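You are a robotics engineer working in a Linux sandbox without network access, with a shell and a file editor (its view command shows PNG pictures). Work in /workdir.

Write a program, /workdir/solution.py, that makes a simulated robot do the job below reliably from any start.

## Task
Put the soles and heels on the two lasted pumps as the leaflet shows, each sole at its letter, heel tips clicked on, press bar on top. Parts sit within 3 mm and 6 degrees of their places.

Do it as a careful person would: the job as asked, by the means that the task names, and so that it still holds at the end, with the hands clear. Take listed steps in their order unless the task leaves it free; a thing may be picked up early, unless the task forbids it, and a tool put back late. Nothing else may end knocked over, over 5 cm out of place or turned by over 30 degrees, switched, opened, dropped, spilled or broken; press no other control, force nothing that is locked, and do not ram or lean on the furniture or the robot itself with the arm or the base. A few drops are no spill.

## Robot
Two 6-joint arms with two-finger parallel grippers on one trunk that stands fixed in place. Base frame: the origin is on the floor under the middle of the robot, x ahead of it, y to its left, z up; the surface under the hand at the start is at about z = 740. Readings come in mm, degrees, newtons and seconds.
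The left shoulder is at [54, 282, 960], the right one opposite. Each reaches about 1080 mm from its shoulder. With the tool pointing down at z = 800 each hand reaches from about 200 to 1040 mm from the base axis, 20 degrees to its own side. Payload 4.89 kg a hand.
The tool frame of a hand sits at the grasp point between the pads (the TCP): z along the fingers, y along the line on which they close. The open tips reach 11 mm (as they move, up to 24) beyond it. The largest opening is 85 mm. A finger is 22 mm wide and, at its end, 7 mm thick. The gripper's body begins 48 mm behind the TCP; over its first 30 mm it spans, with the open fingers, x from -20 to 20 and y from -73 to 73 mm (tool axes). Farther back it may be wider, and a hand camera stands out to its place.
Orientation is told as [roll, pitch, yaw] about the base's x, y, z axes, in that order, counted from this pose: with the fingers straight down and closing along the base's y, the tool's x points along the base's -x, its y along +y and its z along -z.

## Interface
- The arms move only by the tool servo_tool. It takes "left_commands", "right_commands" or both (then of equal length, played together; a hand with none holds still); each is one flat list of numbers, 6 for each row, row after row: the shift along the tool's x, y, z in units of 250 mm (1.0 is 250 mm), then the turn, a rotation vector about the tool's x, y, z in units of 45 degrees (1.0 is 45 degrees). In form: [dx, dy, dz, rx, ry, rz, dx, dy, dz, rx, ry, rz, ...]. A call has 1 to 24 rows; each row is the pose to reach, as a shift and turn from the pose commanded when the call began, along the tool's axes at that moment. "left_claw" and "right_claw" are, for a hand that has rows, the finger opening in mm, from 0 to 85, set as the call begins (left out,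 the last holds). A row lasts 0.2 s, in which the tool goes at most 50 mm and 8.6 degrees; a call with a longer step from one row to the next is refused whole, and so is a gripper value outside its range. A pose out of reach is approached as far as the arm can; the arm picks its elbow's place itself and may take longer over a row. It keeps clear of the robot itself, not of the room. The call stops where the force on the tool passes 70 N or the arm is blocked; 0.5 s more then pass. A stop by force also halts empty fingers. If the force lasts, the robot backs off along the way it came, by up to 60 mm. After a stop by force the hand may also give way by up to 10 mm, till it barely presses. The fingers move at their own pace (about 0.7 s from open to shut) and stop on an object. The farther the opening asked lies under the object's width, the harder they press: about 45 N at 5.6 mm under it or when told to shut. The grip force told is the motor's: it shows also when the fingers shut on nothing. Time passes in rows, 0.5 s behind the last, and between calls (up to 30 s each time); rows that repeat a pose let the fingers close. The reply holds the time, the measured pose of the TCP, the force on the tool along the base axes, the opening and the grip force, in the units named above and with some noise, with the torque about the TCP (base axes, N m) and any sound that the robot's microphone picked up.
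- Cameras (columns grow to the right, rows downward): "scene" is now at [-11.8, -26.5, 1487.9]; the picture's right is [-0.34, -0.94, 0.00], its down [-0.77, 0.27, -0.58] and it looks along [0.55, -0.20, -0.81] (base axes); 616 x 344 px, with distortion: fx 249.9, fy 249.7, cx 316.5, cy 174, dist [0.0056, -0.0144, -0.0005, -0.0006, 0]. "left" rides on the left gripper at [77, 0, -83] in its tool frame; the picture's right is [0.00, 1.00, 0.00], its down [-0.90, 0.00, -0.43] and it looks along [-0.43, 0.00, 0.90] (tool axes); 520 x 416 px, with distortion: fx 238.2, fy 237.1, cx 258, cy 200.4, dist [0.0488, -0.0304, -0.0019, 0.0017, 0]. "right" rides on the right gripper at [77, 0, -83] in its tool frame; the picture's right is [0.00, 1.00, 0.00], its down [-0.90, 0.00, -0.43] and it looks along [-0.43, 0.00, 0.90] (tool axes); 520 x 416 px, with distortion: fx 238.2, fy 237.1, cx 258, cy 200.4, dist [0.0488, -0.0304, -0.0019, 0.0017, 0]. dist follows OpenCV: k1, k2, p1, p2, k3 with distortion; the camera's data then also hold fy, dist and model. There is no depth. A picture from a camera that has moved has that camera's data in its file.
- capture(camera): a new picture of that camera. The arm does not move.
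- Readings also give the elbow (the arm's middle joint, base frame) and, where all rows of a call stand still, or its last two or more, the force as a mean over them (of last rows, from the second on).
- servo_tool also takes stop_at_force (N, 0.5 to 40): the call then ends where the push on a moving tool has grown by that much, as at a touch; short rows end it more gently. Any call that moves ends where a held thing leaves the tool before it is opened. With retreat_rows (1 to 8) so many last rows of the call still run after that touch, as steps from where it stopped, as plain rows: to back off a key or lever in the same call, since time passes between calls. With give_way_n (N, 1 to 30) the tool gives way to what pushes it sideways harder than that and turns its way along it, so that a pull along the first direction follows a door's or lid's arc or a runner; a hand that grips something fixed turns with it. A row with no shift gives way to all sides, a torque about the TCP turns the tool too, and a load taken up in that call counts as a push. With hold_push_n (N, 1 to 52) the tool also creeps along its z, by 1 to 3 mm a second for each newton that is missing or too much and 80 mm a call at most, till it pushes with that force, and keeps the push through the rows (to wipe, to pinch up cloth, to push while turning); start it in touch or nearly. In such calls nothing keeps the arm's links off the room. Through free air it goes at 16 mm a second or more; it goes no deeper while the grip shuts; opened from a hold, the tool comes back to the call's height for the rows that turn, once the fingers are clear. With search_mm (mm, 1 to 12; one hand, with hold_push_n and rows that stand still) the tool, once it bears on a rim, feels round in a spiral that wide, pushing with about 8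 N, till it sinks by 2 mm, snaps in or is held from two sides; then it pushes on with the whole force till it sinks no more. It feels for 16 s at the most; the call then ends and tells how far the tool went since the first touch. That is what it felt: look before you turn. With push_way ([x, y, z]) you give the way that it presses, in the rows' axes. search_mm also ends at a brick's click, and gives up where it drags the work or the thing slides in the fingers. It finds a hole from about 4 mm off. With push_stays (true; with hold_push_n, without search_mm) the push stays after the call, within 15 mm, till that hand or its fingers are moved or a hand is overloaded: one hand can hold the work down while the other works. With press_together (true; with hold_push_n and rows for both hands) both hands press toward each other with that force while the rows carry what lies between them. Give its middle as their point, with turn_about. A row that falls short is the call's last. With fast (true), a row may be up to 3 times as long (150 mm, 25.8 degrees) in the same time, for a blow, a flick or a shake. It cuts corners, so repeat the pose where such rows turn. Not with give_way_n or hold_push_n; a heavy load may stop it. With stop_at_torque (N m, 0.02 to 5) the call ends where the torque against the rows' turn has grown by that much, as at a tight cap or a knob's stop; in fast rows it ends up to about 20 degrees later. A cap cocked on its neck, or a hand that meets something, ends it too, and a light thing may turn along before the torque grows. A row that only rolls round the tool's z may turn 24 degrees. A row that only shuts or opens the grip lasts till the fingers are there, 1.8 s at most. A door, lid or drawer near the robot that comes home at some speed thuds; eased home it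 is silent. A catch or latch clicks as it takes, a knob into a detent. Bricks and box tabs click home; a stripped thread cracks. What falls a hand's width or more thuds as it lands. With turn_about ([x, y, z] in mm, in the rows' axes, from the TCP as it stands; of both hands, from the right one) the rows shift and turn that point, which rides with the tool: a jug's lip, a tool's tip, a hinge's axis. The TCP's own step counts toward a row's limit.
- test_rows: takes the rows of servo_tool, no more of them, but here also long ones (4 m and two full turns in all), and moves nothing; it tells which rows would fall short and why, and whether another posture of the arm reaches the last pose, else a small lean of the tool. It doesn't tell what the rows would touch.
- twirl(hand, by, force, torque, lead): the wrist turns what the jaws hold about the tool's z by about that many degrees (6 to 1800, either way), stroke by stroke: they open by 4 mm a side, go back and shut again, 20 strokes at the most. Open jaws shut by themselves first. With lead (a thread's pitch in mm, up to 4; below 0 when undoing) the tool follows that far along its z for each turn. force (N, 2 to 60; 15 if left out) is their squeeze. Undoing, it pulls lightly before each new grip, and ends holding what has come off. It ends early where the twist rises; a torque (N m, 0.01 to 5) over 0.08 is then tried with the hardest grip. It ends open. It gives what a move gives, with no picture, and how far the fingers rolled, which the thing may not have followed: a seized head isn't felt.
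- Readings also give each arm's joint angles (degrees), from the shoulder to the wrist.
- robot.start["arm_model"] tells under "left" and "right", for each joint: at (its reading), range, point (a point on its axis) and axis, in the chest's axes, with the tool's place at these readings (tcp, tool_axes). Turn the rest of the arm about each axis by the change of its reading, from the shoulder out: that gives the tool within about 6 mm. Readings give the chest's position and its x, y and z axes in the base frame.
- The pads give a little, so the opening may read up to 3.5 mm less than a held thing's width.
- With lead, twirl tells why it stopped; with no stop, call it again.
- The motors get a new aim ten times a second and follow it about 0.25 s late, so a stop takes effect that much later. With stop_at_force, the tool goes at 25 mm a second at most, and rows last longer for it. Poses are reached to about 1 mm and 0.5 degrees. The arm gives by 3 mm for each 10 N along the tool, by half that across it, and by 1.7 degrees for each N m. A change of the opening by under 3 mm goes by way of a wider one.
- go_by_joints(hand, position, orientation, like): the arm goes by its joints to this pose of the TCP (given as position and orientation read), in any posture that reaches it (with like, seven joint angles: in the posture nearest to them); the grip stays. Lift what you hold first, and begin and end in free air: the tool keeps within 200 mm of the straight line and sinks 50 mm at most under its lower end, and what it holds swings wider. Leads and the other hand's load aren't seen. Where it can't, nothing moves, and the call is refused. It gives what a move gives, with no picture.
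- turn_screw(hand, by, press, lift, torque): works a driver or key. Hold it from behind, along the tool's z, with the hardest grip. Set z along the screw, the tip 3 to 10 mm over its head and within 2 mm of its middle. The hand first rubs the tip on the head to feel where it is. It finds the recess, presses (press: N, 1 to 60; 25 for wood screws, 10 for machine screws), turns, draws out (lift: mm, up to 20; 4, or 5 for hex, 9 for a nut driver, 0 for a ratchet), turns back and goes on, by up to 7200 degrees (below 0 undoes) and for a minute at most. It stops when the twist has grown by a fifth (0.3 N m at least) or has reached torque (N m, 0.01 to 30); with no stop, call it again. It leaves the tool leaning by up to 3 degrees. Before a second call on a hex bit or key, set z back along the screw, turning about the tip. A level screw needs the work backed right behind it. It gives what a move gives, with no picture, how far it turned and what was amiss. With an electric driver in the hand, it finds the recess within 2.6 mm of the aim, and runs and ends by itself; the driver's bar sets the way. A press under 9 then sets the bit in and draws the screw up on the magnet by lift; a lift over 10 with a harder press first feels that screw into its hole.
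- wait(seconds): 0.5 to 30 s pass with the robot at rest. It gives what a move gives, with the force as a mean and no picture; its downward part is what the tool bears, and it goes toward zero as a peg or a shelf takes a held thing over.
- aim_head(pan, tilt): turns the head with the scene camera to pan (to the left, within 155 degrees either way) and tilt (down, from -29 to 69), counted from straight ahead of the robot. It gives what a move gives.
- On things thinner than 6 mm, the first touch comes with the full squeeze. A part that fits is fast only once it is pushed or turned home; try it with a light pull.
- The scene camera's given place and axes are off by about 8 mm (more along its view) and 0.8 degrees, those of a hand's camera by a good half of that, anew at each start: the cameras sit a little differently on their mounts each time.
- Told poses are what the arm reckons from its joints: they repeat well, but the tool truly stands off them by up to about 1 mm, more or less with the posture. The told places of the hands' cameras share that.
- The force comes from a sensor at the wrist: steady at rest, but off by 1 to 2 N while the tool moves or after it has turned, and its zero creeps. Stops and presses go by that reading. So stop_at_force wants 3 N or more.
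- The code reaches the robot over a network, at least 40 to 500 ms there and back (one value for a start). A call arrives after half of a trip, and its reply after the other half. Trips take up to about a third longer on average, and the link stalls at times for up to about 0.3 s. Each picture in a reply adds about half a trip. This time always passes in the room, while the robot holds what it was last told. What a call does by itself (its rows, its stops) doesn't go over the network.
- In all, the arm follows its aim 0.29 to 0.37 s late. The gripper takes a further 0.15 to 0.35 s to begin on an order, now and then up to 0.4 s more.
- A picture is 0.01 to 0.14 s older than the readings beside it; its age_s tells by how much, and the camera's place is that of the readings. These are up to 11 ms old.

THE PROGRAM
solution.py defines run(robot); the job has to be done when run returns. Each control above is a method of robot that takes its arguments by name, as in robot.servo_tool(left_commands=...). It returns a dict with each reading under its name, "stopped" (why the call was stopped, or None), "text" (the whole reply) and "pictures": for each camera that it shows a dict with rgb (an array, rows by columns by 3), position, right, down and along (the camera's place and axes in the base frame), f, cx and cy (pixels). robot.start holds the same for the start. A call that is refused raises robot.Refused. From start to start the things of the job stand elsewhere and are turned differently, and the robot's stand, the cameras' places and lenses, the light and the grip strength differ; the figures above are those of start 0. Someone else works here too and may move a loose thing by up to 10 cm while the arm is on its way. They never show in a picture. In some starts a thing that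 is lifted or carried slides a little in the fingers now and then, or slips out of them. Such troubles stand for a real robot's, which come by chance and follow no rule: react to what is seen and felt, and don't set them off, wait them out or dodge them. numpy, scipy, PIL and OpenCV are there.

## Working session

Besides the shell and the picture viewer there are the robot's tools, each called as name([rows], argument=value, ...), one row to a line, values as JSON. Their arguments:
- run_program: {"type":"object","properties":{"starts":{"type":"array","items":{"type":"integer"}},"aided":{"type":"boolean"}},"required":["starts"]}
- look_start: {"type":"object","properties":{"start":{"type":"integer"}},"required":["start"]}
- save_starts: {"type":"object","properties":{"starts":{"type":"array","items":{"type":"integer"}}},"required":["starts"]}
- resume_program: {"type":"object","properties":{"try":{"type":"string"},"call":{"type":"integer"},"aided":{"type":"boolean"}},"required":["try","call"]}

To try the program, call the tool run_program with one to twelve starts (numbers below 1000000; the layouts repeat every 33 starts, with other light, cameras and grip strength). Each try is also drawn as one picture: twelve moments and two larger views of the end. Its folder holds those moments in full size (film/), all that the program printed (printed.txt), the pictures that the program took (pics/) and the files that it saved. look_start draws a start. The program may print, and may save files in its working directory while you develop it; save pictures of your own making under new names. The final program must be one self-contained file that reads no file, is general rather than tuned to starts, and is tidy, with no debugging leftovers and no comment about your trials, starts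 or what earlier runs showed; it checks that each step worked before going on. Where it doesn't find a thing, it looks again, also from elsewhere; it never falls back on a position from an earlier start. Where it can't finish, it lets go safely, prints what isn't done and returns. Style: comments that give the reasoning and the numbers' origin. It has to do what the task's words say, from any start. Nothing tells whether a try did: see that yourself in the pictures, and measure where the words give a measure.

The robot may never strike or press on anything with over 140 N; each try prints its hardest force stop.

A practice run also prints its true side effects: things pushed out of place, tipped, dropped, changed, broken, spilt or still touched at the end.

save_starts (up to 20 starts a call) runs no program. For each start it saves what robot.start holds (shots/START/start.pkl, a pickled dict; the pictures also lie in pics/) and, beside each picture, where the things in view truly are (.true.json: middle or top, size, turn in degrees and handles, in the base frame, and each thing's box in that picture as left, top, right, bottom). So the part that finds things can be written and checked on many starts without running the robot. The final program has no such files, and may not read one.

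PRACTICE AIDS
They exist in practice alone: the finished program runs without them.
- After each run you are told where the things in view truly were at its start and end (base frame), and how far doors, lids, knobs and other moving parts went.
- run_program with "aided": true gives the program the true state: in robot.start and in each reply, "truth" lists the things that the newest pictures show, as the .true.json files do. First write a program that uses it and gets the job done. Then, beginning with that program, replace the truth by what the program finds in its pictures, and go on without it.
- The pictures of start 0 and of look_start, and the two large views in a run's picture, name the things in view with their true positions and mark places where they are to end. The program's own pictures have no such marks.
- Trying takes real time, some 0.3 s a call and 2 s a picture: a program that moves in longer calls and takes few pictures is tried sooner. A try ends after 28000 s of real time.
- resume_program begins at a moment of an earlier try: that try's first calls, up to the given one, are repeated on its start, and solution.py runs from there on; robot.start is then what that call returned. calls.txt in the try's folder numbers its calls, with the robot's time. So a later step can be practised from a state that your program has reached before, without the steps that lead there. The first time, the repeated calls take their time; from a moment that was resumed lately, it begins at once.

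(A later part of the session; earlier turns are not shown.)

View /workdir/dev/a.png

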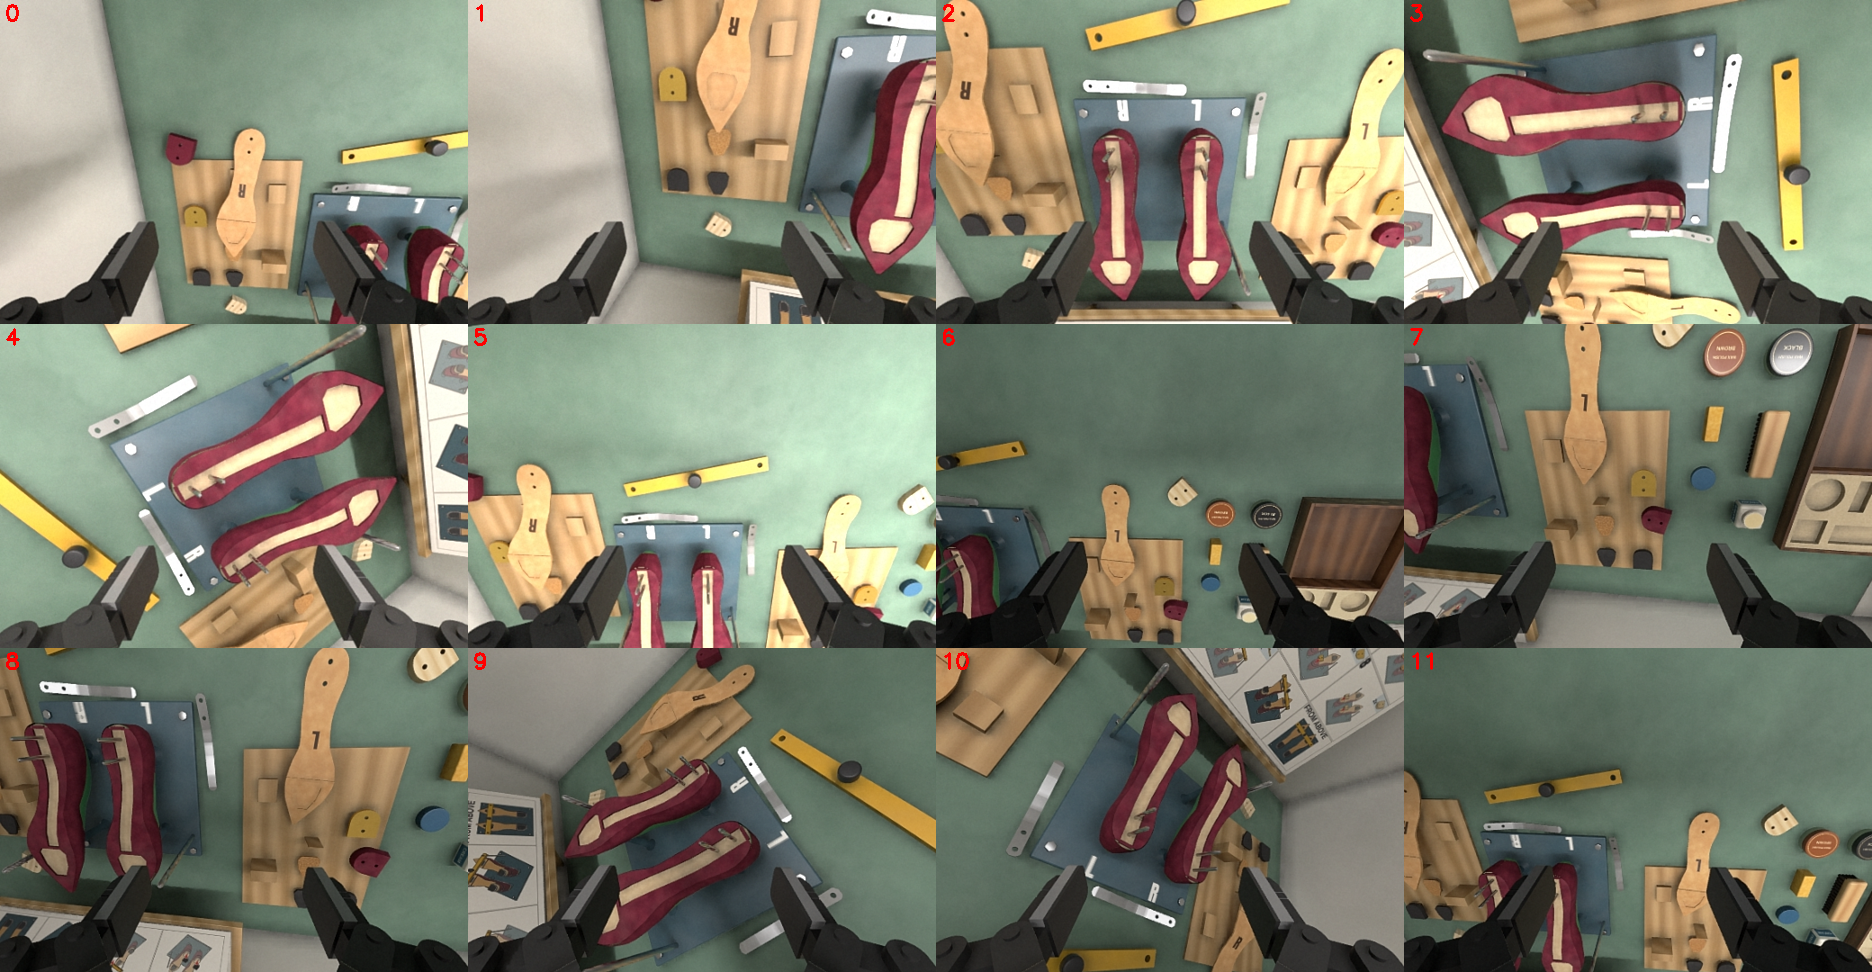

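```bash
cd /workdir && ls -la . src dev runs && cat src/a_base.py src/b_shapes.py
```

```text
.:
total 72
drwxr-xr-x  8 agent agent  4096 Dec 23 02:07 .
drwxr-xr-x 22 root  root   4096 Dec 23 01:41 ..
drwxr-xr-x  2 agent agent  4096 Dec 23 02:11 dev
drwxr-xr-x  2 agent agent  4096 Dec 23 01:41 pics
drwxr-xr-x 12 agent agent  4096 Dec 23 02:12 runs
drwxr-xr-x 35 agent agent  4096 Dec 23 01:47 shots
-rw-r--r--  1 agent agent 34992 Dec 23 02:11 solution.py
drwxr-xr-x  2 agent agent  4096 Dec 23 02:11 src
drwxr-xr-x  3 agent agent  4096 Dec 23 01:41 start0

dev:
total 302800
drwxr-xr-x 2 agent agent     4096 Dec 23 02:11 .
drwxr-xr-x 8 agent agent     4096 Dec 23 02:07 ..
-rw-r--r-- 1 agent agent  2736948 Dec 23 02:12 a.png
-rw-r--r-- 1 agent agent  1825350 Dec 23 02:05 b.png
-rw-r--r-- 1 agent agent     4600 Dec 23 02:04 ba.py
-rw-r--r-- 1 agent agent     1004 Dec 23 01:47 cam.py
-rw-r--r-- 1 agent agent     2898 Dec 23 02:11 collect.py
-rw-r--r-- 1 agent agent     1831 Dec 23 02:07 f1.py
-rw-r--r-- 1 agent agent     2897 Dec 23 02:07 f2.py
-rw-r--r-- 1 agent agent 29975124 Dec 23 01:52 jig0.pkl
-rw-r--r-- 1 agent agent 80865953 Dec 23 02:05 left28.pkl
-rw-r--r-- 1 agent agent 80865953 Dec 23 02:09 left28b.pkl
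-rw-r--r-- 1 agent agent     3061 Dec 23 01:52 lib0.py
-rw-r--r-- 1 agent agent      630 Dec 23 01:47 lst.py
-rw-r--r-- 1 agent agent 49562562 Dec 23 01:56 parts28.pkl
-rw-r--r-- 1 agent agent 49562562 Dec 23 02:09 parts28b.pkl
-rw-r--r-- 1 agent agent  2004562 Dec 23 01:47 r0.png
-rw-r--r-- 1 agent agent  3546879 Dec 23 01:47 s0.png
-rw-r--r-- 1 agent agent  4497580 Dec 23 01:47 s1.png
-rw-r--r-- 1 agent agent  4489051 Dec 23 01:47 s2.png
-rw-r--r-- 1 agent agent     4145 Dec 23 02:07 shapefit.py
-rw-r--r-- 1 agent agent     4147 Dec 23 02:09 shapefitb.py
-rw-r--r-- 1 agent agent      755 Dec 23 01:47 sheet.py
-rw-r--r-- 1 agent agent      690 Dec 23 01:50 show.py
-rw-r--r-- 1 agent agent     2042 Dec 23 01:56 sweep.py
-rw-r--r-- 1 agent agent      585 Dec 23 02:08 t.py
-rw-r--r-- 1 agent agent    29834 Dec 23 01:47 truth.txt

runs:
total 48
drwxr-xr-x 12 agent agent 4096 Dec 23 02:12 .
drwxr-xr-x  8 agent agent 4096 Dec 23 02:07 ..
drwxr-xr-x  3 agent agent 4096 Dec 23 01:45 002_start1
drwxr-xr-x  4 agent agent 4096 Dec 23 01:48 004_start0
drwxr-xr-x  4 agent agent 4096 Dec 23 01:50 005_start0
drwxr-xr-x  4 agent agent 4096 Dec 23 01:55 006_start28
drwxr-xr-x  4 agent agent 4096 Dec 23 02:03 007_start28
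drwxr-xr-x  4 agent agent 4096 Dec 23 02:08 008_start3
drwxr-xr-x  4 agent agent 4096 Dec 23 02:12 009_start0
drwxr-xr-x  4 agent agent 4096 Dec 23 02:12 009_start2
drwxr-xr-x  4 agent agent 4096 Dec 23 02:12 009_start20
drwxr-xr-x  4 agent agent 4096 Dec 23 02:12 009_start28

src:
total 48
drwxr-xr-x 2 agent agent  4096 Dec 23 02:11 .
drwxr-xr-x 8 agent agent  4096 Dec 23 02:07 ..
-rw-r--r-- 1 agent agent  2215 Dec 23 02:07 a_base.py
-rw-r--r-- 1 agent agent  4497 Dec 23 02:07 b_shapes.py
-rw-r--r-- 1 agent agent  7707 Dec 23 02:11 c_work.py
-rw-r--r-- 1 agent agent 11817 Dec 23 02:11 d_vision.py
-rw-r--r-- 1 agent agent  5858 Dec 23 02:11 f_arm.py
"""Fit soles and heels to two lasted pumps, in the leaflet's order.

Every part is a known rigid shape. Its pose comes from fitting that shape's edges to pictures of
the hand cameras: where it lies, again in the fingers just before it goes on, and once more when it
is on. Units are mm, degrees and newtons; a pose is a 4 x 4 matrix.
"""
import itertools

import cv2
import numpy as np
from scipy import ndimage
from scipy.spatial.transform import Rotation

# ------------------------------------------------------------------------------------------------
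# Poses
# ------------------------------------------------------------------------------------------------

UP = np.array([0.0, 0.0, 1.0])


def unit(v):
    v = np.asarray(v, float)
    return v / np.maximum(np.linalg.norm(v, axis=-1, keepdims=True), 1e-9)


def shift(x, y=None, z=None):
    pose = np.eye(4)
    pose[:3, 3] = x if y is None else (x, y, z)
    return pose


def turn(vector, about=(0.0, 0.0, 0.0)):
    """The turn by a rotation vector (degrees) about a point."""
    pose = np.eye(4)
    pose[:3, :3] = cv2.Rodrigues(np.radians(np.asarray(vector, float)))[0]
    pose[:3, 3] = about - pose[:3, :3] @ about
    return pose


def flat(position, heading):
    return shift(position) @ turn([0, 0, heading])


def inverse(pose):
    out = np.eye(4)
    out[:3, :3] = pose[:3, :3].T
    out[:3, 3] = -pose[:3, 3] @ pose[:3, :3]
    return out


def apply(pose, points):
    return np.asarray(points, float) @ pose[:3, :3].T + pose[:3, 3]


def rotation_vector(pose):
    return Rotation.from_matrix(pose[:3, :3]).as_rotvec(degrees=True)


def angle(a, b):
    return float(np.degrees(np.arccos(np.clip(unit(a) @ unit(b), -1, 1))))


def heading_of(pose):
    return float(np.degrees(np.arctan2(pose[1, 0], pose[0, 0])))


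def swing(a, b):
    """The rotation vector of the shortest turn that takes direction a to direction b."""
    return unit(np.cross(a, b)) * angle(a, b)


def gap(a, b, point=(0.0, 0.0, 0.0)):
    """How far two poses are apart: mm at a point that rides with them, and degrees."""
    return (float(np.linalg.norm(apply(a, point) - apply(b, point))),
            float(np.linalg.norm(rotation_vector(inverse(a) @ b))))


# ------------------------------------------------------------------------------------------------
# Solids. All dimensions of the work were measured in calibrated close-up pictures.
# ------------------------------------------------------------------------------------------------

def join_distances(a, b):
    """Signed distance to a solid, from the signed distances in two perpendicular directions."""
    return np.hypot(np.maximum(a, 0), np.maximum(b, 0)) + np.minimum(np.maximum(a, b), 0)


def circle(x, y, radius, corners=12):
    a = np.arange(corners) * 2 * np.pi / corners
    radius = radius / np.cos(np.pi / corners)  # the sides' middles, which get sampled, lie on it
    return np.c_[x + radius * np.cos(a), y + radius * np.sin(a)]


def rectangle(x0, x1, y0, y1):
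    return np.array([[x0, y0], [x1, y0], [x1, y1], [x0, y1]], float)


def mirrored(half):
    """A counter-clockwise outline from its left half, given from back to front."""
    half = np.array(half, float)
    return np.vstack([half * [1, -1], half[::-1]])


def level(height):
    return height if callable(height) else lambda x: np.full(np.shape(x), float(height))


class Slab:
    """An outline drawn out between two heights, which may vary along x.

    With `head`, the top has that smaller outline, so the sides lean in.
    """

    def __init__(self, outline, bottom, top, head=None):
        self.outline, self.bottom, self.top = outline, level(bottom), level(top)
        self.head = outline if head is None else head
        x = np.linspace(outline[:, 0].min(), outline[:, 0].max(), 30)
        self.low = np.r_[outline.min(0), self.bottom(x).min()]
        self.high = np.r_[outline.max(0), self.top(x).max()]
        self.corner = self.low[:2] - 12
        size = np.ceil((self.high[:2] + 12 - self.corner) * 2).astype(int)  # half-mm cells
        inside = np.zeros(size[::-1], np.uint8)
        cv2.fillPoly(inside, [np.int32((outline - self.corner) * 32)], 1, shift=4)
        self.field = (cv2.distanceTransform(1 - inside, cv2.DIST_L2, 5)
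                      - cv2.distanceTransform(inside, cv2.DIST_L2, 5) + inside) / 2

    def across(self, p):
        """Signed distance from the outline, as seen from above."""
        cell = (p[..., :2] - self.corner) * 2
        kept = np.clip(cell, 0, np.array(self.field.shape[::-1]) - 1)
        i = (kept + 0.5).astype(int)
        near = self.field[i[..., 1], i[..., 0]]
        beyond = np.maximum(np.maximum(self.low[:2] - p[..., :2], p[..., :2] - self.high[:2]), 0)
        far = np.hypot(beyond[..., 0], beyond[..., 1])
        return np.where(far > 0, np.maximum(near, far), near)

    def distance(self, p):
        x = np.clip(p[..., 0], self.low[0], self.high[0])
        return join_distances(self.across(p), np.maximum(self.bottom(x) - p[..., 2], p[..., 2] - self.top(x)))

    def edges(self, spacing=2.5, hollow=False):
        """Samples of the upper and the lower rim.

        Each has: point, tangent, normal of the flat face, normal of the side, and the way to the
        other rim. A hollow slab is a hole or a pocket: its sides and its floor face inward.
        """
        count = len(self.outline)
        lengths = np.linalg.norm(np.roll(self.outline, -1, 0) - self.outline, axis=1)
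        steps = np.where(lengths < 0.5, 0, np.maximum(1, np.round(lengths / spacing))).astype(int)
        i = np.repeat(np.arange(count), steps)
        share = np.concatenate([(np.arange(n) + 0.5) / max(n, 1) for n in steps])[:, None]

        def rim(outline, height):
            way = outline[(i + 1) % count] - outline[i]
            p = outline[i] + share * way
            slope = np.clip(height(p[:, 0] + 0.5) - height(p[:, 0] - 0.5), -0.6, 0.6)
            return (np.c_[p, height(p[:, 0])], unit(np.c_[way, slope * way[:, 0]]),
                    unit(np.c_[-slope, 0 * slope, 1 + 0 * slope]))

        upper, along, face = rim(self.head, self.top)
        lower, along_below, floor = rim(self.outline, self.bottom)
        sign = -1 if hollow else 1
        side = sign * unit(np.cross(along, upper - lower))
        return (np.stack([upper, along, face, side, lower - upper], 1),
                np.stack([lower, along_below, -sign * floor, side, upper - lower], 1))

    def face_points(self, spacing, margin):
        x, y = np.meshgrid(*(np.arange(self.low[k] + margin + 0.5, self.high[k], spacing) for k in (0, 1)))
        p = np.c_[x.ravel(), y.ravel(), self.top(x.ravel())]
        return p[self.across(p) <= -margin]
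```

```bash
cd /workdir && cat src/c_work.py
```

```text
# ------------------------------------------------------------------------------------------------
# The work. A shoe's frame lies on its heel seat midway between the two pins, x toward the toe.
# ------------------------------------------------------------------------------------------------

BENCH = 740.0
SEAT = 95.0                # heel seat over the bench
SHOE_Y = 56.0              # each shoe's pins, from the jig's middle; +y is the one lettered L
PINS, PIN_TOP = (-12.0, 12.0), 41.0
POCKET = np.array([163.2, 5.8])   # middle of the cork's and the pad's pocket on the left shoe
POST_Y, POST_TOP = 116.0, 70.0
RISE = 35.0                # forepart over the heel seat


def arch(x):
    """Height of the shoe's bottom along its length; shank and outsole follow it."""
    t = np.clip((np.asarray(x) - 26.3) / 109.2, 0, 1)
    return RISE * t * t * (3 - 2 * t)


def heel_outline(back, front, half):
    a = np.linspace(0, np.pi / 2, 13)
    round_end = np.c_[back + 1.03 * half * (1 - np.cos(a) ** 0.87), half * np.sin(a) ** 0.87]
    return mirrored(np.vstack([round_end, [front, half]]))


def pad_outline(play=0.0):
    return mirrored([[-23 - play, 14 + 0.5 * play], [-15 - 0.3 * play, 20.4 + play],
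                     [4 + 0.3 * play, 17.4 + play], [23 + play, 8 + 0.65 * play]])


def shank_outline():
    a = np.linspace(0, np.pi / 2, 5)
    return mirrored(np.vstack([np.c_[-15.2 - 5.6 * np.cos(a), 7 * np.sin(a)],
                               np.c_[116.2 + 5.3 * np.cos(a), 7 * np.sin(a)][::-1]]))


SOLE_X = np.array([-27.5, -24, -19, -13, -5, 5, 16, 28, 42, 56, 68, 80, 90, 100, 112, 124, 134, 144,
                   156, 168, 180, 200, 218.8])
SOLE_INNER = np.array([9.4, 15.9, 20.6, 23.5, 25.8, 27.1, 26.4, 24.3, 22.4, 21.8, 19.9, 18.4, 18.3, 21.2,
                       25.7, 27.9, 29.7, 29.9, 28.1, 25.5, 20.5, 11.3, 2.8])
SOLE_OUTER = np.array([9.4, 15.9, 20.6, 23.5, 25.8, 27.1, 26.4, 24.3, 22.4, 21.6, 22.5, 23.9, 26.1, 30.8,
                       37.0, 40.6, 42.9, 43.0, 40.4, 36.3, 29.2, 15.2, 1.5])


def sole_outline(side):
    left, right = (SOLE_OUTER, SOLE_INNER)[::side]
    return np.vstack([[[-29.4, 0]], np.c_[SOLE_X, -right], np.c_[SOLE_X, left][::-1]])


def hole_rims(top, places=PINS, radius=2.83):
    return [Slab(circle(x, 0, radius), 0, top).edges(hollow=True)[0] for x in places]


class Kind:
    """A kind of thing: its solids, the edges that show in pictures, and its colour.

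    `leans` are the pitches (toe down) at which it usually comes to rest.
    """

    def __init__(self, name, colour, slabs, marks=(), leans=(0,), spacing=2.5):
        self.name, self.colour, self.slabs, self.leans = name, colour, slabs, leans
        body = self.body = slabs[0]
        self.rim, under = body.edges(spacing)
        self.edges = np.vstack([self.rim, under, *marks])
        self.centre = (body.low + body.high) / 2
        self.radius = float(np.max(body.high - body.low)) / 2
        self.face = body.face_points(max(np.sqrt(cv2.contourArea(np.float32(body.outline)) / 70), 4), 2.5)
        self.skin = np.vstack([self.rim[::2, 0], under[::2, 0]])
        self.cover = np.vstack([slab.face_points(0.65, 0) for slab in slabs] + [body.edges(0.65)[1][:, 0]])


def outsole(name, side):
    body = Slab(sole_outline(side), arch, lambda x: arch(x) + np.where(x > 134, 7.0, 4.0))
    pocket = Slab(pad_outline(1.6) + POCKET * [1, side], RISE + 4, RISE + 7)
    return Kind(name, "leather", [body], hole_rims(4) + [pocket.edges(4, hollow=True)[0]], (0, 12, 22), 4)


def heel_part(name, colour, foot, head, height, pierced=True):
    return Kind(name, colour, [Slab(heel_outline(*foot), 0, height, heel_outline(*head))],
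                hole_rims(height) if pierced else ())


def parts_board(side):
    """The board with its rests for the outsole and the shank, and the pedestals of the thin parts."""
    rests = [(-116, -76, -97, -65, 14), (44, 68, -105, -57, 49), (-144, -104, -2, 8, 14), (-9, -4, -11, 17, 50),
             (38, 62, -7, 13, 14), (116, 140, -7, 13, 14), (-56, -28, 69, 93, 14), (114, 140, 69, 93, 14)]
    slabs = [Slab(rectangle(x0, x1, *sorted((side * y0, side * y1))), 0, top) for x0, x1, y0, y1, top in rests]
    return Kind("parts board", "board", [Slab(rectangle(-162, 162, -122, 122), 0, 6)] + slabs, spacing=10)


SHANK = Kind("steel shank", "steel", [Slab(shank_outline(), arch, lambda x: arch(x) + 1.5)],
             hole_rims(1.5), (20.5, 10, 0))
CORK = Kind("cork filler", "cork", [Slab(pad_outline(), 0, 3)])
PAD = Kind("grip pad", "black", [Slab(pad_outline(), 0, 5)])
SOLES = {1: outsole("left outsole", 1), -1: outsole("right outsole", -1)}
BLOCK = heel_part("heel block", "maroon", (-28.1, 27.1, 25.5), (-25.6, 24.7, 23.0), 16)
TRIM = heel_part("heel trim", "brass", (-25.2, 24.5, 22.7), (-25.2, 24.5, 22.7), 4)
LIFT = heel_part("heel lift", "pine", (-24.9, 24.4, 22.5), (-23.7, 23.1, 21.3), 12)
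TIP = heel_part("heel tip", "black", (-23.6, 23.1, 21.1), (-23.2, 22.7, 20.7), 8, pierced=False)
KNOB = Slab(circle(0, 0, 11.5, 20), 10, 35)
BAR = Kind("press bar", "yellow", [Slab(rectangle(-130, 130, -12, 12), 0, 10), KNOB],
           hole_rims(10, (-POST_Y, POST_Y), 4.6) + [KNOB.edges(3)[0]], spacing=4)
BOARDS = {side: parts_board(side) for side in (1, -1)}


class Jig:
    """The plate with the two pumps, and the corner of the room that it is bolted into.

    Its frame lies midway between the two shoes' frames.
    """
    centre = np.array([75.0, 0.0, 0.0])
    plate = Slab(rectangle(-61.5, 211.5, -128, 128), -SEAT, 8 - SEAT)
    bolts = [Slab(circle(x, y, 8), -SEAT, 14 - SEAT) for x in (-45, 195) for y in (-112, 112)]

    def __init__(self):
        def last(x):
            return np.interp(x, [-29, 0, 50, 80, 110, 140, 170, 200, 219], [-55, -66, -65, -50, -28, -10, 2, 18, 30])

        self.shoes, self.rods, sunk, rims = [], [], [], []
        for side in (1, -1):
            y = side * SHOE_Y
            self.shoes.append(Slab(sole_outline(side) * [1, 1.015] + [0, y], last, arch))
            rims.append(self.shoes[-1].edges(8)[0])
            sunk += Slab(pad_outline(1.6) + POCKET * [1, side] + [0, y], RISE - 3, RISE).edges(3, hollow=True)
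            sunk += Slab(rectangle(-22.7, 134.8, y - 9, y + 9), lambda x: arch(x) - 3, arch).edges(4, hollow=True)
            self.rods += [(x, y, 2.5, PIN_TOP) for x in PINS] + [(POCKET[0], side * POST_Y, 4, POST_TOP)]
            self.rods += [(16, y, 14, -50), (156, side * 62, 10, 0)]  # the lasts' stands
        self.edges = np.vstack(sunk + rims + list(self.plate.edges(8)))
        self.corner = np.array([-130.0, -200.0, -100.0])
        grid = np.moveaxis(np.mgrid[0:210, 0:200, 0:125], 0, -1) * 2.0 + self.corner
        self.field = np.minimum(*(shoe.distance(grid) for shoe in self.shoes))
        for x, y, radius, top in self.rods:
            across = np.hypot(grid[..., 0] - x, grid[..., 1] - y) - radius
            self.field = np.minimum(self.field, join_distances(across, grid[..., 2] - top))

    def distance(self, p):
        """Distance from the shoes, pins and posts, out of a table of 2 mm cells."""
        cell = (p - self.corner) / 2 + 0.5
        i = np.clip(cell.astype(int), 0, np.array(self.field.shape) - 1)
        return self.field[i[..., 0], i[..., 1], i[..., 2]]

    @staticmethod
    def room_distance(p):
        """Distance from the right wall, the back wall and the leaflet, which leans back on a ledge."""
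        x, y, z = p[..., 0], p[..., 1], p[..., 2]
        slope = 0.893 * (252 - x) + 0.451 * (z - 35)
        front = np.maximum(slope, join_distances(250 - x, 20 - z))
        leaflet = join_distances(front, np.abs(y) - 225)
        return np.minimum(np.minimum(y + 480.5, 412.5 - x), leaflet)
```

```bash
cd /workdir && cat src/d_vision.py src/f_arm.py dev/collect.py
```

```text
# ------------------------------------------------------------------------------------------------
# The gripper's shape, in the tool frame
# ------------------------------------------------------------------------------------------------

def finger_reach(opening):
    """How far the tips stand beyond the TCP: they swing on 57.5 mm links (checked by touch)."""
    return np.sqrt(57.5 ** 2 - (opening / 2 - 5.5) ** 2) - 32.8


def gripper_blocks(opening):
    """Pads, finger backs, links and palm: each a half width in x and a convex outline in (y, z)."""
    y, z = opening / 2, finger_reach(opening)
    elbow = np.array([63 + 0.11 * opening, -64 - 0.33 * opening])
    half = [(11, [(y, z), (y + 7.5, z), (y + 7.5, z - 38), (y, z - 38)]),
            (9, [(y + 7, z - 7), (y + 13.5, z - 7), (y + 14, z - 38), (y + 7, z - 38)]),
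            (15, [(y + 2, z - 37), (y + 32, z - 45), elbow, elbow - [22, 8]]),
            (19.5, [(y + 1, z - 39), (y + 14, z - 39), (20, -82), (6, -82)]),
            (19.5, [(0, -48), (16, -48), (43, -85), (0, -100)])]
    return [(x, np.array(outline, float) * [side, 1]) for x, outline in half for side in (1, -1)]


def block_points(half_width, outline, spacing):
    rim = np.vstack([np.linspace(a, b, int(np.ceil(np.linalg.norm(b - a) / spacing)), endpoint=False)
                     for a, b in zip(outline, np.roll(outline, -1, 0))])
    across = np.linspace(-half_width, half_width, int(np.ceil(2 * half_width / spacing)) + 1)
    return np.c_[np.repeat(across, len(rim)), np.tile(rim, (len(across), 1))]


def finger_points(opening):
    return np.vstack([block_points(*block, 7.6) for block in gripper_blocks(opening)[:4]])


def body_points(opening):
    """Links, palm, the camera, and the box on the gripper's back."""
    camera = block_points(19, rectangle(-21, 21, -113, -83), 21) + [82, 0, 0]
    box = block_points(13, rectangle(-17, 17, -123, -85), 26) + [-44, 0, 0]
    return np.vstack([block_points(*block, 15) for block in gripper_blocks(opening)[4:6]]
                     + [block_points(*block, 20) for block in gripper_blocks(opening)[6:]] + [camera, box])


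# ------------------------------------------------------------------------------------------------
# Pictures, and fitting a shape's edges to them
# ------------------------------------------------------------------------------------------------

# A hand camera's nominal right, down and along axes and place, in the tool frame.
MOUNT = np.array([[0, -0.90259, -0.43051, 76.75], [1, 0, 0, 0], [0, -0.43051, 0.90259, -83.0], [0, 0, 0, 1]])
# Brightness and two colour differences. Shadows change mostly the first, so colour counts for more.
OPPONENT = np.float32([[0.3, 0.55, 0.15], [1, -1, 0], [0.45, 0.45, -0.9]])


class Picture:
    def __init__(self, data, hand=None):
        self.rgb, self.hand = data["rgb"], hand
        self.lens = (data["f"], data.get("fy", data["f"]), data["cx"], data["cy"], *data.get("dist", [0] * 5)[:4])
        self.told = shift(data["position"])
        left, _, right = np.linalg.svd(np.array([data["right"], data["down"], data["along"]], float).T)
        self.told[:3, :3] = left @ right
        self.free = np.ones(self.rgb.shape[:2], np.uint8)
        if hand:
            # The camera's axes are told more finely than the tool's, but its place has an offset
            # of its own, so that is taken from the tool's reading.
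            self.tool = self.told @ inverse(MOUNT)
            self.tool[:3, 3] = hand.pose[:3, 3]
            self.told = shift(-hand.offset) @ self.tool @ MOUNT
            self.opening = hand.opening
            self.mask_gripper()
        self.opponent = self.rgb.astype(np.float32) @ OPPONENT.T

    @property
    def pose(self):
        return shift(self.hand.offset) @ self.told @ self.hand.mount_error if self.hand else self.told

    def project(self, points, pose=None):
        pose = self.pose if pose is None else pose
        c = (points - pose[:3, 3]) @ pose[:3, :3]
        depth = np.maximum(c[..., 2], 1.0)
        x, y = c[..., 0] / depth, c[..., 1] / depth
        fx, fy, cx, cy, k1, k2, p1, p2 = self.lens
        r2 = x * x + y * y
        fade = np.minimum(1, 2.2 / (r2 + 1e-9))  # the lens model folds back beyond the corners
        radial = 1 + r2 * fade * (k1 + k2 * r2 * fade)
        return np.stack([cx + fx * (x * radial + fade * (2 * p1 * x * y + p2 * (r2 + 2 * x * x))),
                         cy + fy * (y * radial + fade * (2 * p2 * x * y + p1 * (r2 + 2 * y * y)))], -1)

    def blot(self, mask, points, margin=2):
        """Clear the picture of the points' convex hull from a mask."""
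        hull = cv2.convexHull(np.int32(np.clip(self.project(points), -3000, 3000) + 0.5))
        cv2.fillConvexPoly(mask, hull, 0)
        cv2.polylines(mask, [hull], True, 0, 2 * margin + 1)

    def mask_gripper(self):
        self.free[:] = 0
        self.free[5:-5, 5:-5] = 1
        tool = shift(self.hand.offset) @ self.told @ inverse(MOUNT)
        for block in gripper_blocks(self.opening):
            self.blot(self.free, apply(tool, block_points(*block, 40)), 4)

    def past_shoes(self, jig, jig_pose):
        """The mask of where the bench can be seen past the gripper and the shoes."""
        mask = self.free.copy()
        for shoe in jig.shoes:
            x = shoe.outline[:, 0]
            for low, high in ((-30, 42), (42, 90), (90, 220)):
                part = shoe.outline[(x >= low) & (x <= high)]
                under = np.maximum(shoe.bottom(part[:, 0]), shoe.top(part[:, 0]) - 45)
                self.blot(mask, apply(jig_pose, np.vstack([np.c_[part, shoe.top(part[:, 0])], np.c_[part, under]])))
        return mask

    def shows(self, pixels, mask=None):
        mask = self.free if mask is None else mask
        i = np.clip(pixels + 0.5, 0, np.array(mask.shape[::-1]) - 1).astype(int)
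        return mask[i[..., 1], i[..., 0]] > 0

    def find_edges(self, edges, pose, reach, mask=None):
        """Look up to `reach` pixels to each side of the edge samples that ought to show.

        Gives those samples' points, where the edges are, their normals, and how clear they are.
        """
        camera = self.pose
        points = apply(pose, edges[:, 0])
        pixels = self.project(points, camera)
        along = unit(self.project(apply(pose, edges[:, 0] + edges[:, 1]), camera) - pixels)
        normal = along[:, ::-1] * [-1, 1]
        wall = np.abs(np.sum((self.project(apply(pose, edges[:, 0] + edges[:, 4]), camera) - pixels) * normal, 1))
        eye = unit(camera[:3, 3] - points) @ pose[:3, :3]
        face, side = np.sum(eye * edges[:, 2], 1), np.sum(eye * edges[:, 3], 1)
        inner = np.sum(edges[:, 2] * edges[:, 4], 1) > 0
        seen = np.where(inner, (face > 0.2) & (side > 0), (face > 0.2) | (side > 0.1)) & self.shows(pixels, mask)
        # A side wall under 3.5 pixels high blurs into one edge, somewhere between its two rims.
        merged = (side > 0) & (wall < 3.5)
        trust = np.where(merged, 0.5 / (1 + wall ** 2), 1.0)
        points, pixels, along, normal, trust = (a[seen] for a in (edges[:, 0], pixels, along, normal, trust))
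        if not len(points):
            return points, pixels, normal, trust, trust
        steps = np.arange(-reach - 3, reach + 3.1, 0.5)
        line = pixels[:, None] + steps[:, None] * normal[:, None]
        profile = sum(cv2.remap(self.opponent, np.float32(line + k * along[:, None]), None, cv2.INTER_CUBIC,
                                borderMode=cv2.BORDER_REPLICATE) for k in (-0.8, 0.8))
        slope = np.linalg.norm(ndimage.gaussian_filter1d(profile, 1.4, axis=1, order=1), axis=2)[:, 5:-5]
        before, here, after = slope[:, :-2], slope[:, 1:-1], slope[:, 2:]
        steps = steps[6:-6]
        merit = ((here > before) & (here >= after) & self.shows(line[:, 6:-6], mask)) * here / (here + 12)
        merit = merit * np.exp(-1.1 * (steps / reach) ** 2)
        best = np.arange(len(points)), merit.argmax(1)
        before, here, after = before[best], here[best], after[best]
        offset = steps[best[1]] + np.clip(0.25 * (before - after) / np.minimum(before - 2 * here + after, -1e-6), -1, 1)
        clear = (merit[best] > 0) * here ** 2 / (here ** 2 + 3.5 ** 2)  # grain is about 1.5 levels a pixel
        return points, pixels + offset[:, None] * normal, normal, trust, clear


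def nudged(pose, step, centre):
    """The pose shifted along and turned about its own axes, the turn about a point of its own."""
    return pose @ shift(step[:3]) @ turn(step[3:], centre)


def solve(errors, guess, spread, weight, scale):
    """One robust Gauss-Newton step; the unknowns are expected within `spread` of zero."""
    error = errors(guess)
    slopes = np.array([(errors(guess + 1e-3 * e) - error) / 1e-3 for e in np.eye(len(guess))]).T
    step = np.zeros(len(guess))
    for round_ in range(5):
        width = scale * (2 if round_ == 0 else 1)
        w = weight / (1 + ((error + slopes @ step) / width) ** 2) ** 2
        step = -np.linalg.solve(slopes.T @ (slopes * w[:, None]) + np.diag(spread ** -2.0),
                                slopes.T @ (w * error) + guess * spread ** -2.0)
    return guess + step, error + slopes @ step


def fit(kind, pose, pictures, reaches=(4, 2.5, 1.5, 1.5), spread=(10, 10, 10, 10, 10, 10), masks=None):
    """Refine a pose. Also gives the share of the edges in view that lie on an edge of the pictures."""
    step, support = np.zeros(6), 0.0
    cameras = [picture.pose for picture in pictures]
    for reach in reaches:
        now = nudged(pose, step, kind.centre)
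        found = [picture.find_edges(kind.edges, now, reach, mask)
                 for picture, mask in zip(pictures, masks or [None] * len(pictures))]

        def errors(x):
            moved = nudged(pose, x, kind.centre)
            return np.concatenate([np.sum((picture.project(apply(moved, f[0]), camera) - f[1]) * f[2], 1)
                                   for picture, camera, f in zip(pictures, cameras, found)])

        trust, clear = (np.concatenate([f[k] for f in found]) for k in (3, 4))
        if trust.sum() < 10:
            return pose, 0.0
        step, error = solve(errors, step, np.array(spread, float), trust * clear, reach / 2.5)
        support = float(np.sum(trust * clear * (np.abs(error) < 0.8)) / trust.sum())
    return nudged(pose, step, kind.centre), support


def calibrate(hand, pictures, jig, jig_pose):
    """Find how the hand's camera sits on its mount, from views of the jig with the wrist turned.

    Gives the jig's pose as this arm reckons it, and the edges' support.
    """
    # Mount: twice the stated scatter. Jig: anywhere near, but flat on the bench.
    spread = np.array([6, 6, 6, 1, 1, 1, 20, 20, 0.7, 0.1, 0.1, 3], float)
    step = np.zeros(12)
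    for reach in (12, 9, 6, 4, 2.5, 1.5, 1.5):
        now = nudged(jig_pose, step[6:], jig.centre)
        found = []
        for picture in pictures:
            picture.mask_gripper()
            high = jig.edges[:, 0, 2] > -50
            found += [(picture, picture.find_edges(jig.edges[high], now, reach)),
                      (picture, picture.find_edges(jig.edges[~high], now, reach, picture.past_shoes(jig, now)))]

        def errors(x):
            mount, moved = shift(x[:3]) @ turn(x[3:6]), nudged(jig_pose, x[6:], jig.centre)
            return np.concatenate([np.sum((p.project(apply(moved, f[0]), p.told @ mount) - f[1]) * f[2], 1)
                                   for p, f in found])

        trust, clear = (np.concatenate([f[k] for _, f in found]) for k in (3, 4))
        step, error = solve(errors, step, spread, trust * clear, reach / 2.5)
        hand.mount_error = shift(step[:3]) @ turn(step[3:6])
    return nudged(jig_pose, step[6:], jig.centre), float(np.sum(trust * clear * (np.abs(error) < 0.8)) / trust.sum())


# ------------------------------------------------------------------------------------------------
# The arms
# ------------------------------------------------------------------------------------------------

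DOWN = np.diag([-1.0, 1.0, -1.0, 1.0])  # the tool at orientation [0, 0, 0]
# Link lengths, from the arm model that the robot tells.
UPPER_ARM, FOREARM, WRIST_SIDE, WRIST_LINK, WRIST_TO_TCP = 425.0, 392.0, 134.0, 100.0, 242.0
ROLL_LIMIT = 168.0  # the last joint ends at 175


class Hand:
    """One arm: what it was told, what it reads, and where its links stand for a pose of the tool."""

    def __init__(self, robot, name):
        self.robot, self.name = robot, name
        self.side = 1 if name == "left" else -1
        self.base = np.add(robot.start["chest position"], robot.start["arm_model"][name]["point"][0])
        self.mount_error = np.eye(4)
        self.offset = np.zeros(3)  # makes this arm's reckoning agree with the other's
        self.tint = None
        self.read(robot.start)
        self.aim, self.claw = self.pose, 85.0

    def read(self, reply):
        self.reply = reply
        self.pose = shift(np.add(reply[self.name + "_position"], self.offset))
        self.pose[:3, :3] = (Rotation.from_euler("xyz", reply[self.name + "_orientation"], degrees=True).as_matrix()
                             @ DOWN[:3, :3])
        self.opening = float(reply[self.name + "_grip_width"])
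        self.force = np.array(reply[self.name + "_wrist_force"], float)

    def look(self):
        return Picture(self.robot.capture(camera=self.name)["pictures"][self.name], self)

    def play(self, poses, claw=None, **options):
        """Run through the poses, a row each. Gives the reason if that was stopped."""
        if claw is not None:
            self.claw = float(np.clip(claw, 0, 85))
            options[self.name + "_claw"] = self.claw
        for first in range(0, len(poses), 24):
            rows = [inverse(self.aim) @ pose for pose in poses[first:first + 24]]
            numbers = np.concatenate([np.r_[row[:3, 3] / 250, rotation_vector(row) / 45] for row in rows])
            self.read(self.robot.servo_tool(**{self.name + "_commands": numbers.tolist()}, **options))
            options.pop(self.name + "_claw", None)
            if self.reply["stopped"]:
                self.aim = self.pose
                return self.reply["stopped"]
            self.aim = self.aim @ rows[-1]
        return None

    def line(self, goal, step=40.0, twist=8.0):
        """Rows along the straight way to the goal."""
        distance, degrees = gap(self.aim, goal)
        count = int(max(1, np.ceil(distance / step), np.ceil(degrees / twist)))
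        way = inverse(self.aim) @ goal
        return [self.aim @ shift(way[:3, 3] * k / count) @ turn(rotation_vector(way) * k / count)
                for k in range(1, count + 1)]

    def wrist_axes(self, position, pointing):
        """The wrist's centre, the normal of the arm's plane, and the last but one joint's axis."""
        wrist = position - WRIST_TO_TCP * pointing - self.base
        out = np.maximum(np.hypot(wrist[..., 0], wrist[..., 1]), WRIST_SIDE + 1)
        bearing = np.arctan2(wrist[..., 1], wrist[..., 0]) + self.side * np.arcsin(WRIST_SIDE / out)
        normal = np.stack([-np.sin(bearing), np.cos(bearing), 0 * bearing], -1)
        return wrist, normal, unit(np.cross(pointing, normal))

    def posture(self, poses):
        """For poses of the tool: balls that hold the links, the last joint's angle, and reachability."""
        position, pointing = poses[..., :3, 3], poses[..., :3, 2]
        wrist, normal, axis = self.wrist_axes(position, pointing)
        knuckle = wrist - WRIST_LINK * axis
        end = knuckle + self.side * 127 * normal  # of the forearm
        ahead = np.cross(normal, UP)
        out = np.sum(end * ahead, -1)
        span = np.hypot(out, end[..., 2])
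        raised = np.arctan2(end[..., 2], out) + np.arccos(np.clip(
            (UPPER_ARM ** 2 + span ** 2 - FOREARM ** 2) / (2 * UPPER_ARM * span), -1, 1))
        elbow = UPPER_ARM * (np.cos(raised)[..., None] * ahead + np.sin(raised)[..., None] * UP)
        roll = np.degrees(np.arctan2(np.sum(poses[..., :3, 1] * axis, -1), -np.sum(poses[..., :3, 0] * axis, -1)))
        # Neither stretched nor folded up, and away from the wrist's singular posture.
        within = ((span < 805) & (span > 215) & (out > 130) & (np.abs(roll) < ROLL_LIMIT)
                  & (np.abs(np.sum(pointing * normal, -1)) < 0.9))
        balls = np.stack([elbow, (elbow + end) / 2, end, knuckle, wrist, wrist + 60 * pointing,
                          wrist + 115 * pointing], -2) + self.base
        return balls, roll, within

    BALL_RADII = np.array([70, 45, 60, 60, 60, 44, 46.0])

    def with_roll(self, position, pointing, roll):
        """The tool pose that has this angle of the last joint."""
        pointing = unit(pointing)
        axis = self.wrist_axes(np.asarray(position, float), pointing)[2]
        pose = shift(position)
        pose[:3, :3] = np.c_[-axis, np.cross(axis, pointing), pointing]
        return pose @ turn([0, 0, roll])

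    def sweep(self, start, goal, step=45.0):
        """Rows from one pose to another, turning the way round that the last joint allows."""
        rolls = self.posture(np.array([start, goal]))[1]
        count = int(max(1, gap(start, goal)[0] / step + 1, abs(rolls[1] - rolls[0]) / 10))
        while True:
            poses = [self.with_roll(start[:3, 3] * (1 - t) + goal[:3, 3] * t, start[:3, 2] * (1 - t) + goal[:3, 2] * t,
                                    rolls[0] * (1 - t) + rolls[1] * t) for t in np.linspace(0, 1, count + 1)]
            widest = max(gap(a, b)[1] for a, b in zip(poses, poses[1:]))
            if widest < 8.3:
                return poses[1:]
            count = int(count * widest / 8.2) + 1


import pickle
def maroon(rgb):
    c=rgb.astype(np.float32)+3
    return ((c[...,0]>1.55*c[...,1])&(c[...,2]>0.9*c[...,1])&(c[...,0]>30)).astype(np.float32)
def rough_jig(pic,jig):
    x,y=np.meshgrid(np.arange(300,1000,3.),np.arange(-800,400,3.))
    m=cv2.remap(maroon(pic.rgb),np.float32(pic.project(np.stack([x,y,0*x+845],-1))),None,cv2.INTER_LINEAR)
    u,v=np.meshgrid(np.arange(-60,250,3.),np.arange(-120,121,3.));p=np.stack([u,v,0*u],-1)
    T=np.float32(np.minimum(jig.shoes[0].across(p),jig.shoes[1].across(p))<0)-0.4
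    r=cv2.matchTemplate(m,T,cv2.TM_CCORR);j,i=np.unravel_index(r.argmax(),r.shape)
    return shift(x[j,i]+60,y[j,i]+120,835)
def aimed(hand,eye,target,roll):
    along=unit(np.subtract(target,eye));z=along
    pos=np.array(eye,float)
    for k in range(12):
        T=hand.with_roll(pos,z,roll);C=T@MOUNT
        z=turn(swing(C[:3,2],along))[:3,:3]@z;pos=pos+eye-C[:3,3]
    return T
def run(robot):
    jig=Jig();H={n:Hand(robot,n) for n in('right','left')}
    J=rough_jig(Picture(robot.start['pictures']['scene']),jig)
    def ok(h,P):
        P=np.array(P).reshape(-1,4,4);b,_,w=h.posture(P)
        return w.all() and (jig.room_distance(apply(inverse(J),b))-h.BALL_RADII).min()>22
    log=[];truth={}
    def shot(h,tag):
        c=robot.capture(camera=h.name);log.append((h.name,tag,c['pictures'][h.name],h.pose,h.opening))
        for t in c.get('truth',[])+robot.start.get('truth',[]):truth[(t['name'],tuple(t['centre']))]=t
    for n,h in H.items():
        h.play(h.sweep(h.aim,shift(400,h.side*380,1080)@DOWN))
    for n,h in H.items():
        views=[('survey',[-200,-270,290],[-30,-300,-95],0),('survey',[50,-250,290],[220,-330,-95],0),('survey',[-40,0,260],[130,0,-95],0),('cal',[20,-90,220],[75,0,0],-100),('cal',[20,90,220],[75,0,0],100),('survey',[-220,30,290],[-50,30,-95],0)]
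        if n=='left':views=[('survey',[-200,420,290],[-30,400,-95],0),('survey',[50,420,290],[220,380,-95],0),('survey',[30,220,280],[200,170,-95],0),('cal',[0,130,220],[75,0,0],-100),('cal',[-50,130,220],[75,0,0],100),('survey',[-200,200,290],[-30,170,-95],0)]
        for tag,e,t,roll in views:
            e=apply(J,e);t=apply(J,t)
            for k in range(30):
                ee=e+unit(np.array([400,h.side*300,e[2]])-e)*k*12
                if tag=='survey':
                    a=unit(t-ee);C=shift(ee);r=unit(np.cross([1,0,0],a));C[:3,:3]=np.c_[r,np.cross(a,r),a];T=C@inverse(MOUNT)
                else:T=aimed(h,ee,t,roll)
                if ok(h,T) and ok(h,h.sweep(h.aim,T)):break
            else:
                print('skip',n,e);continue
            s=h.play(h.sweep(h.aim,T)+[T])
            if s or gap(h.pose,T)[0]>2 or gap(h.pose,T)[1]>1:print(s,gap(h.pose,T))
            shot(h,tag)
        h.play(h.sweep(h.aim,shift(400,h.side*380,1080)@DOWN))
    pickle.dump(dict(log=log,truth=list(truth.values()),J=J,start=robot.start),open('survey.pkl','wb'))
```

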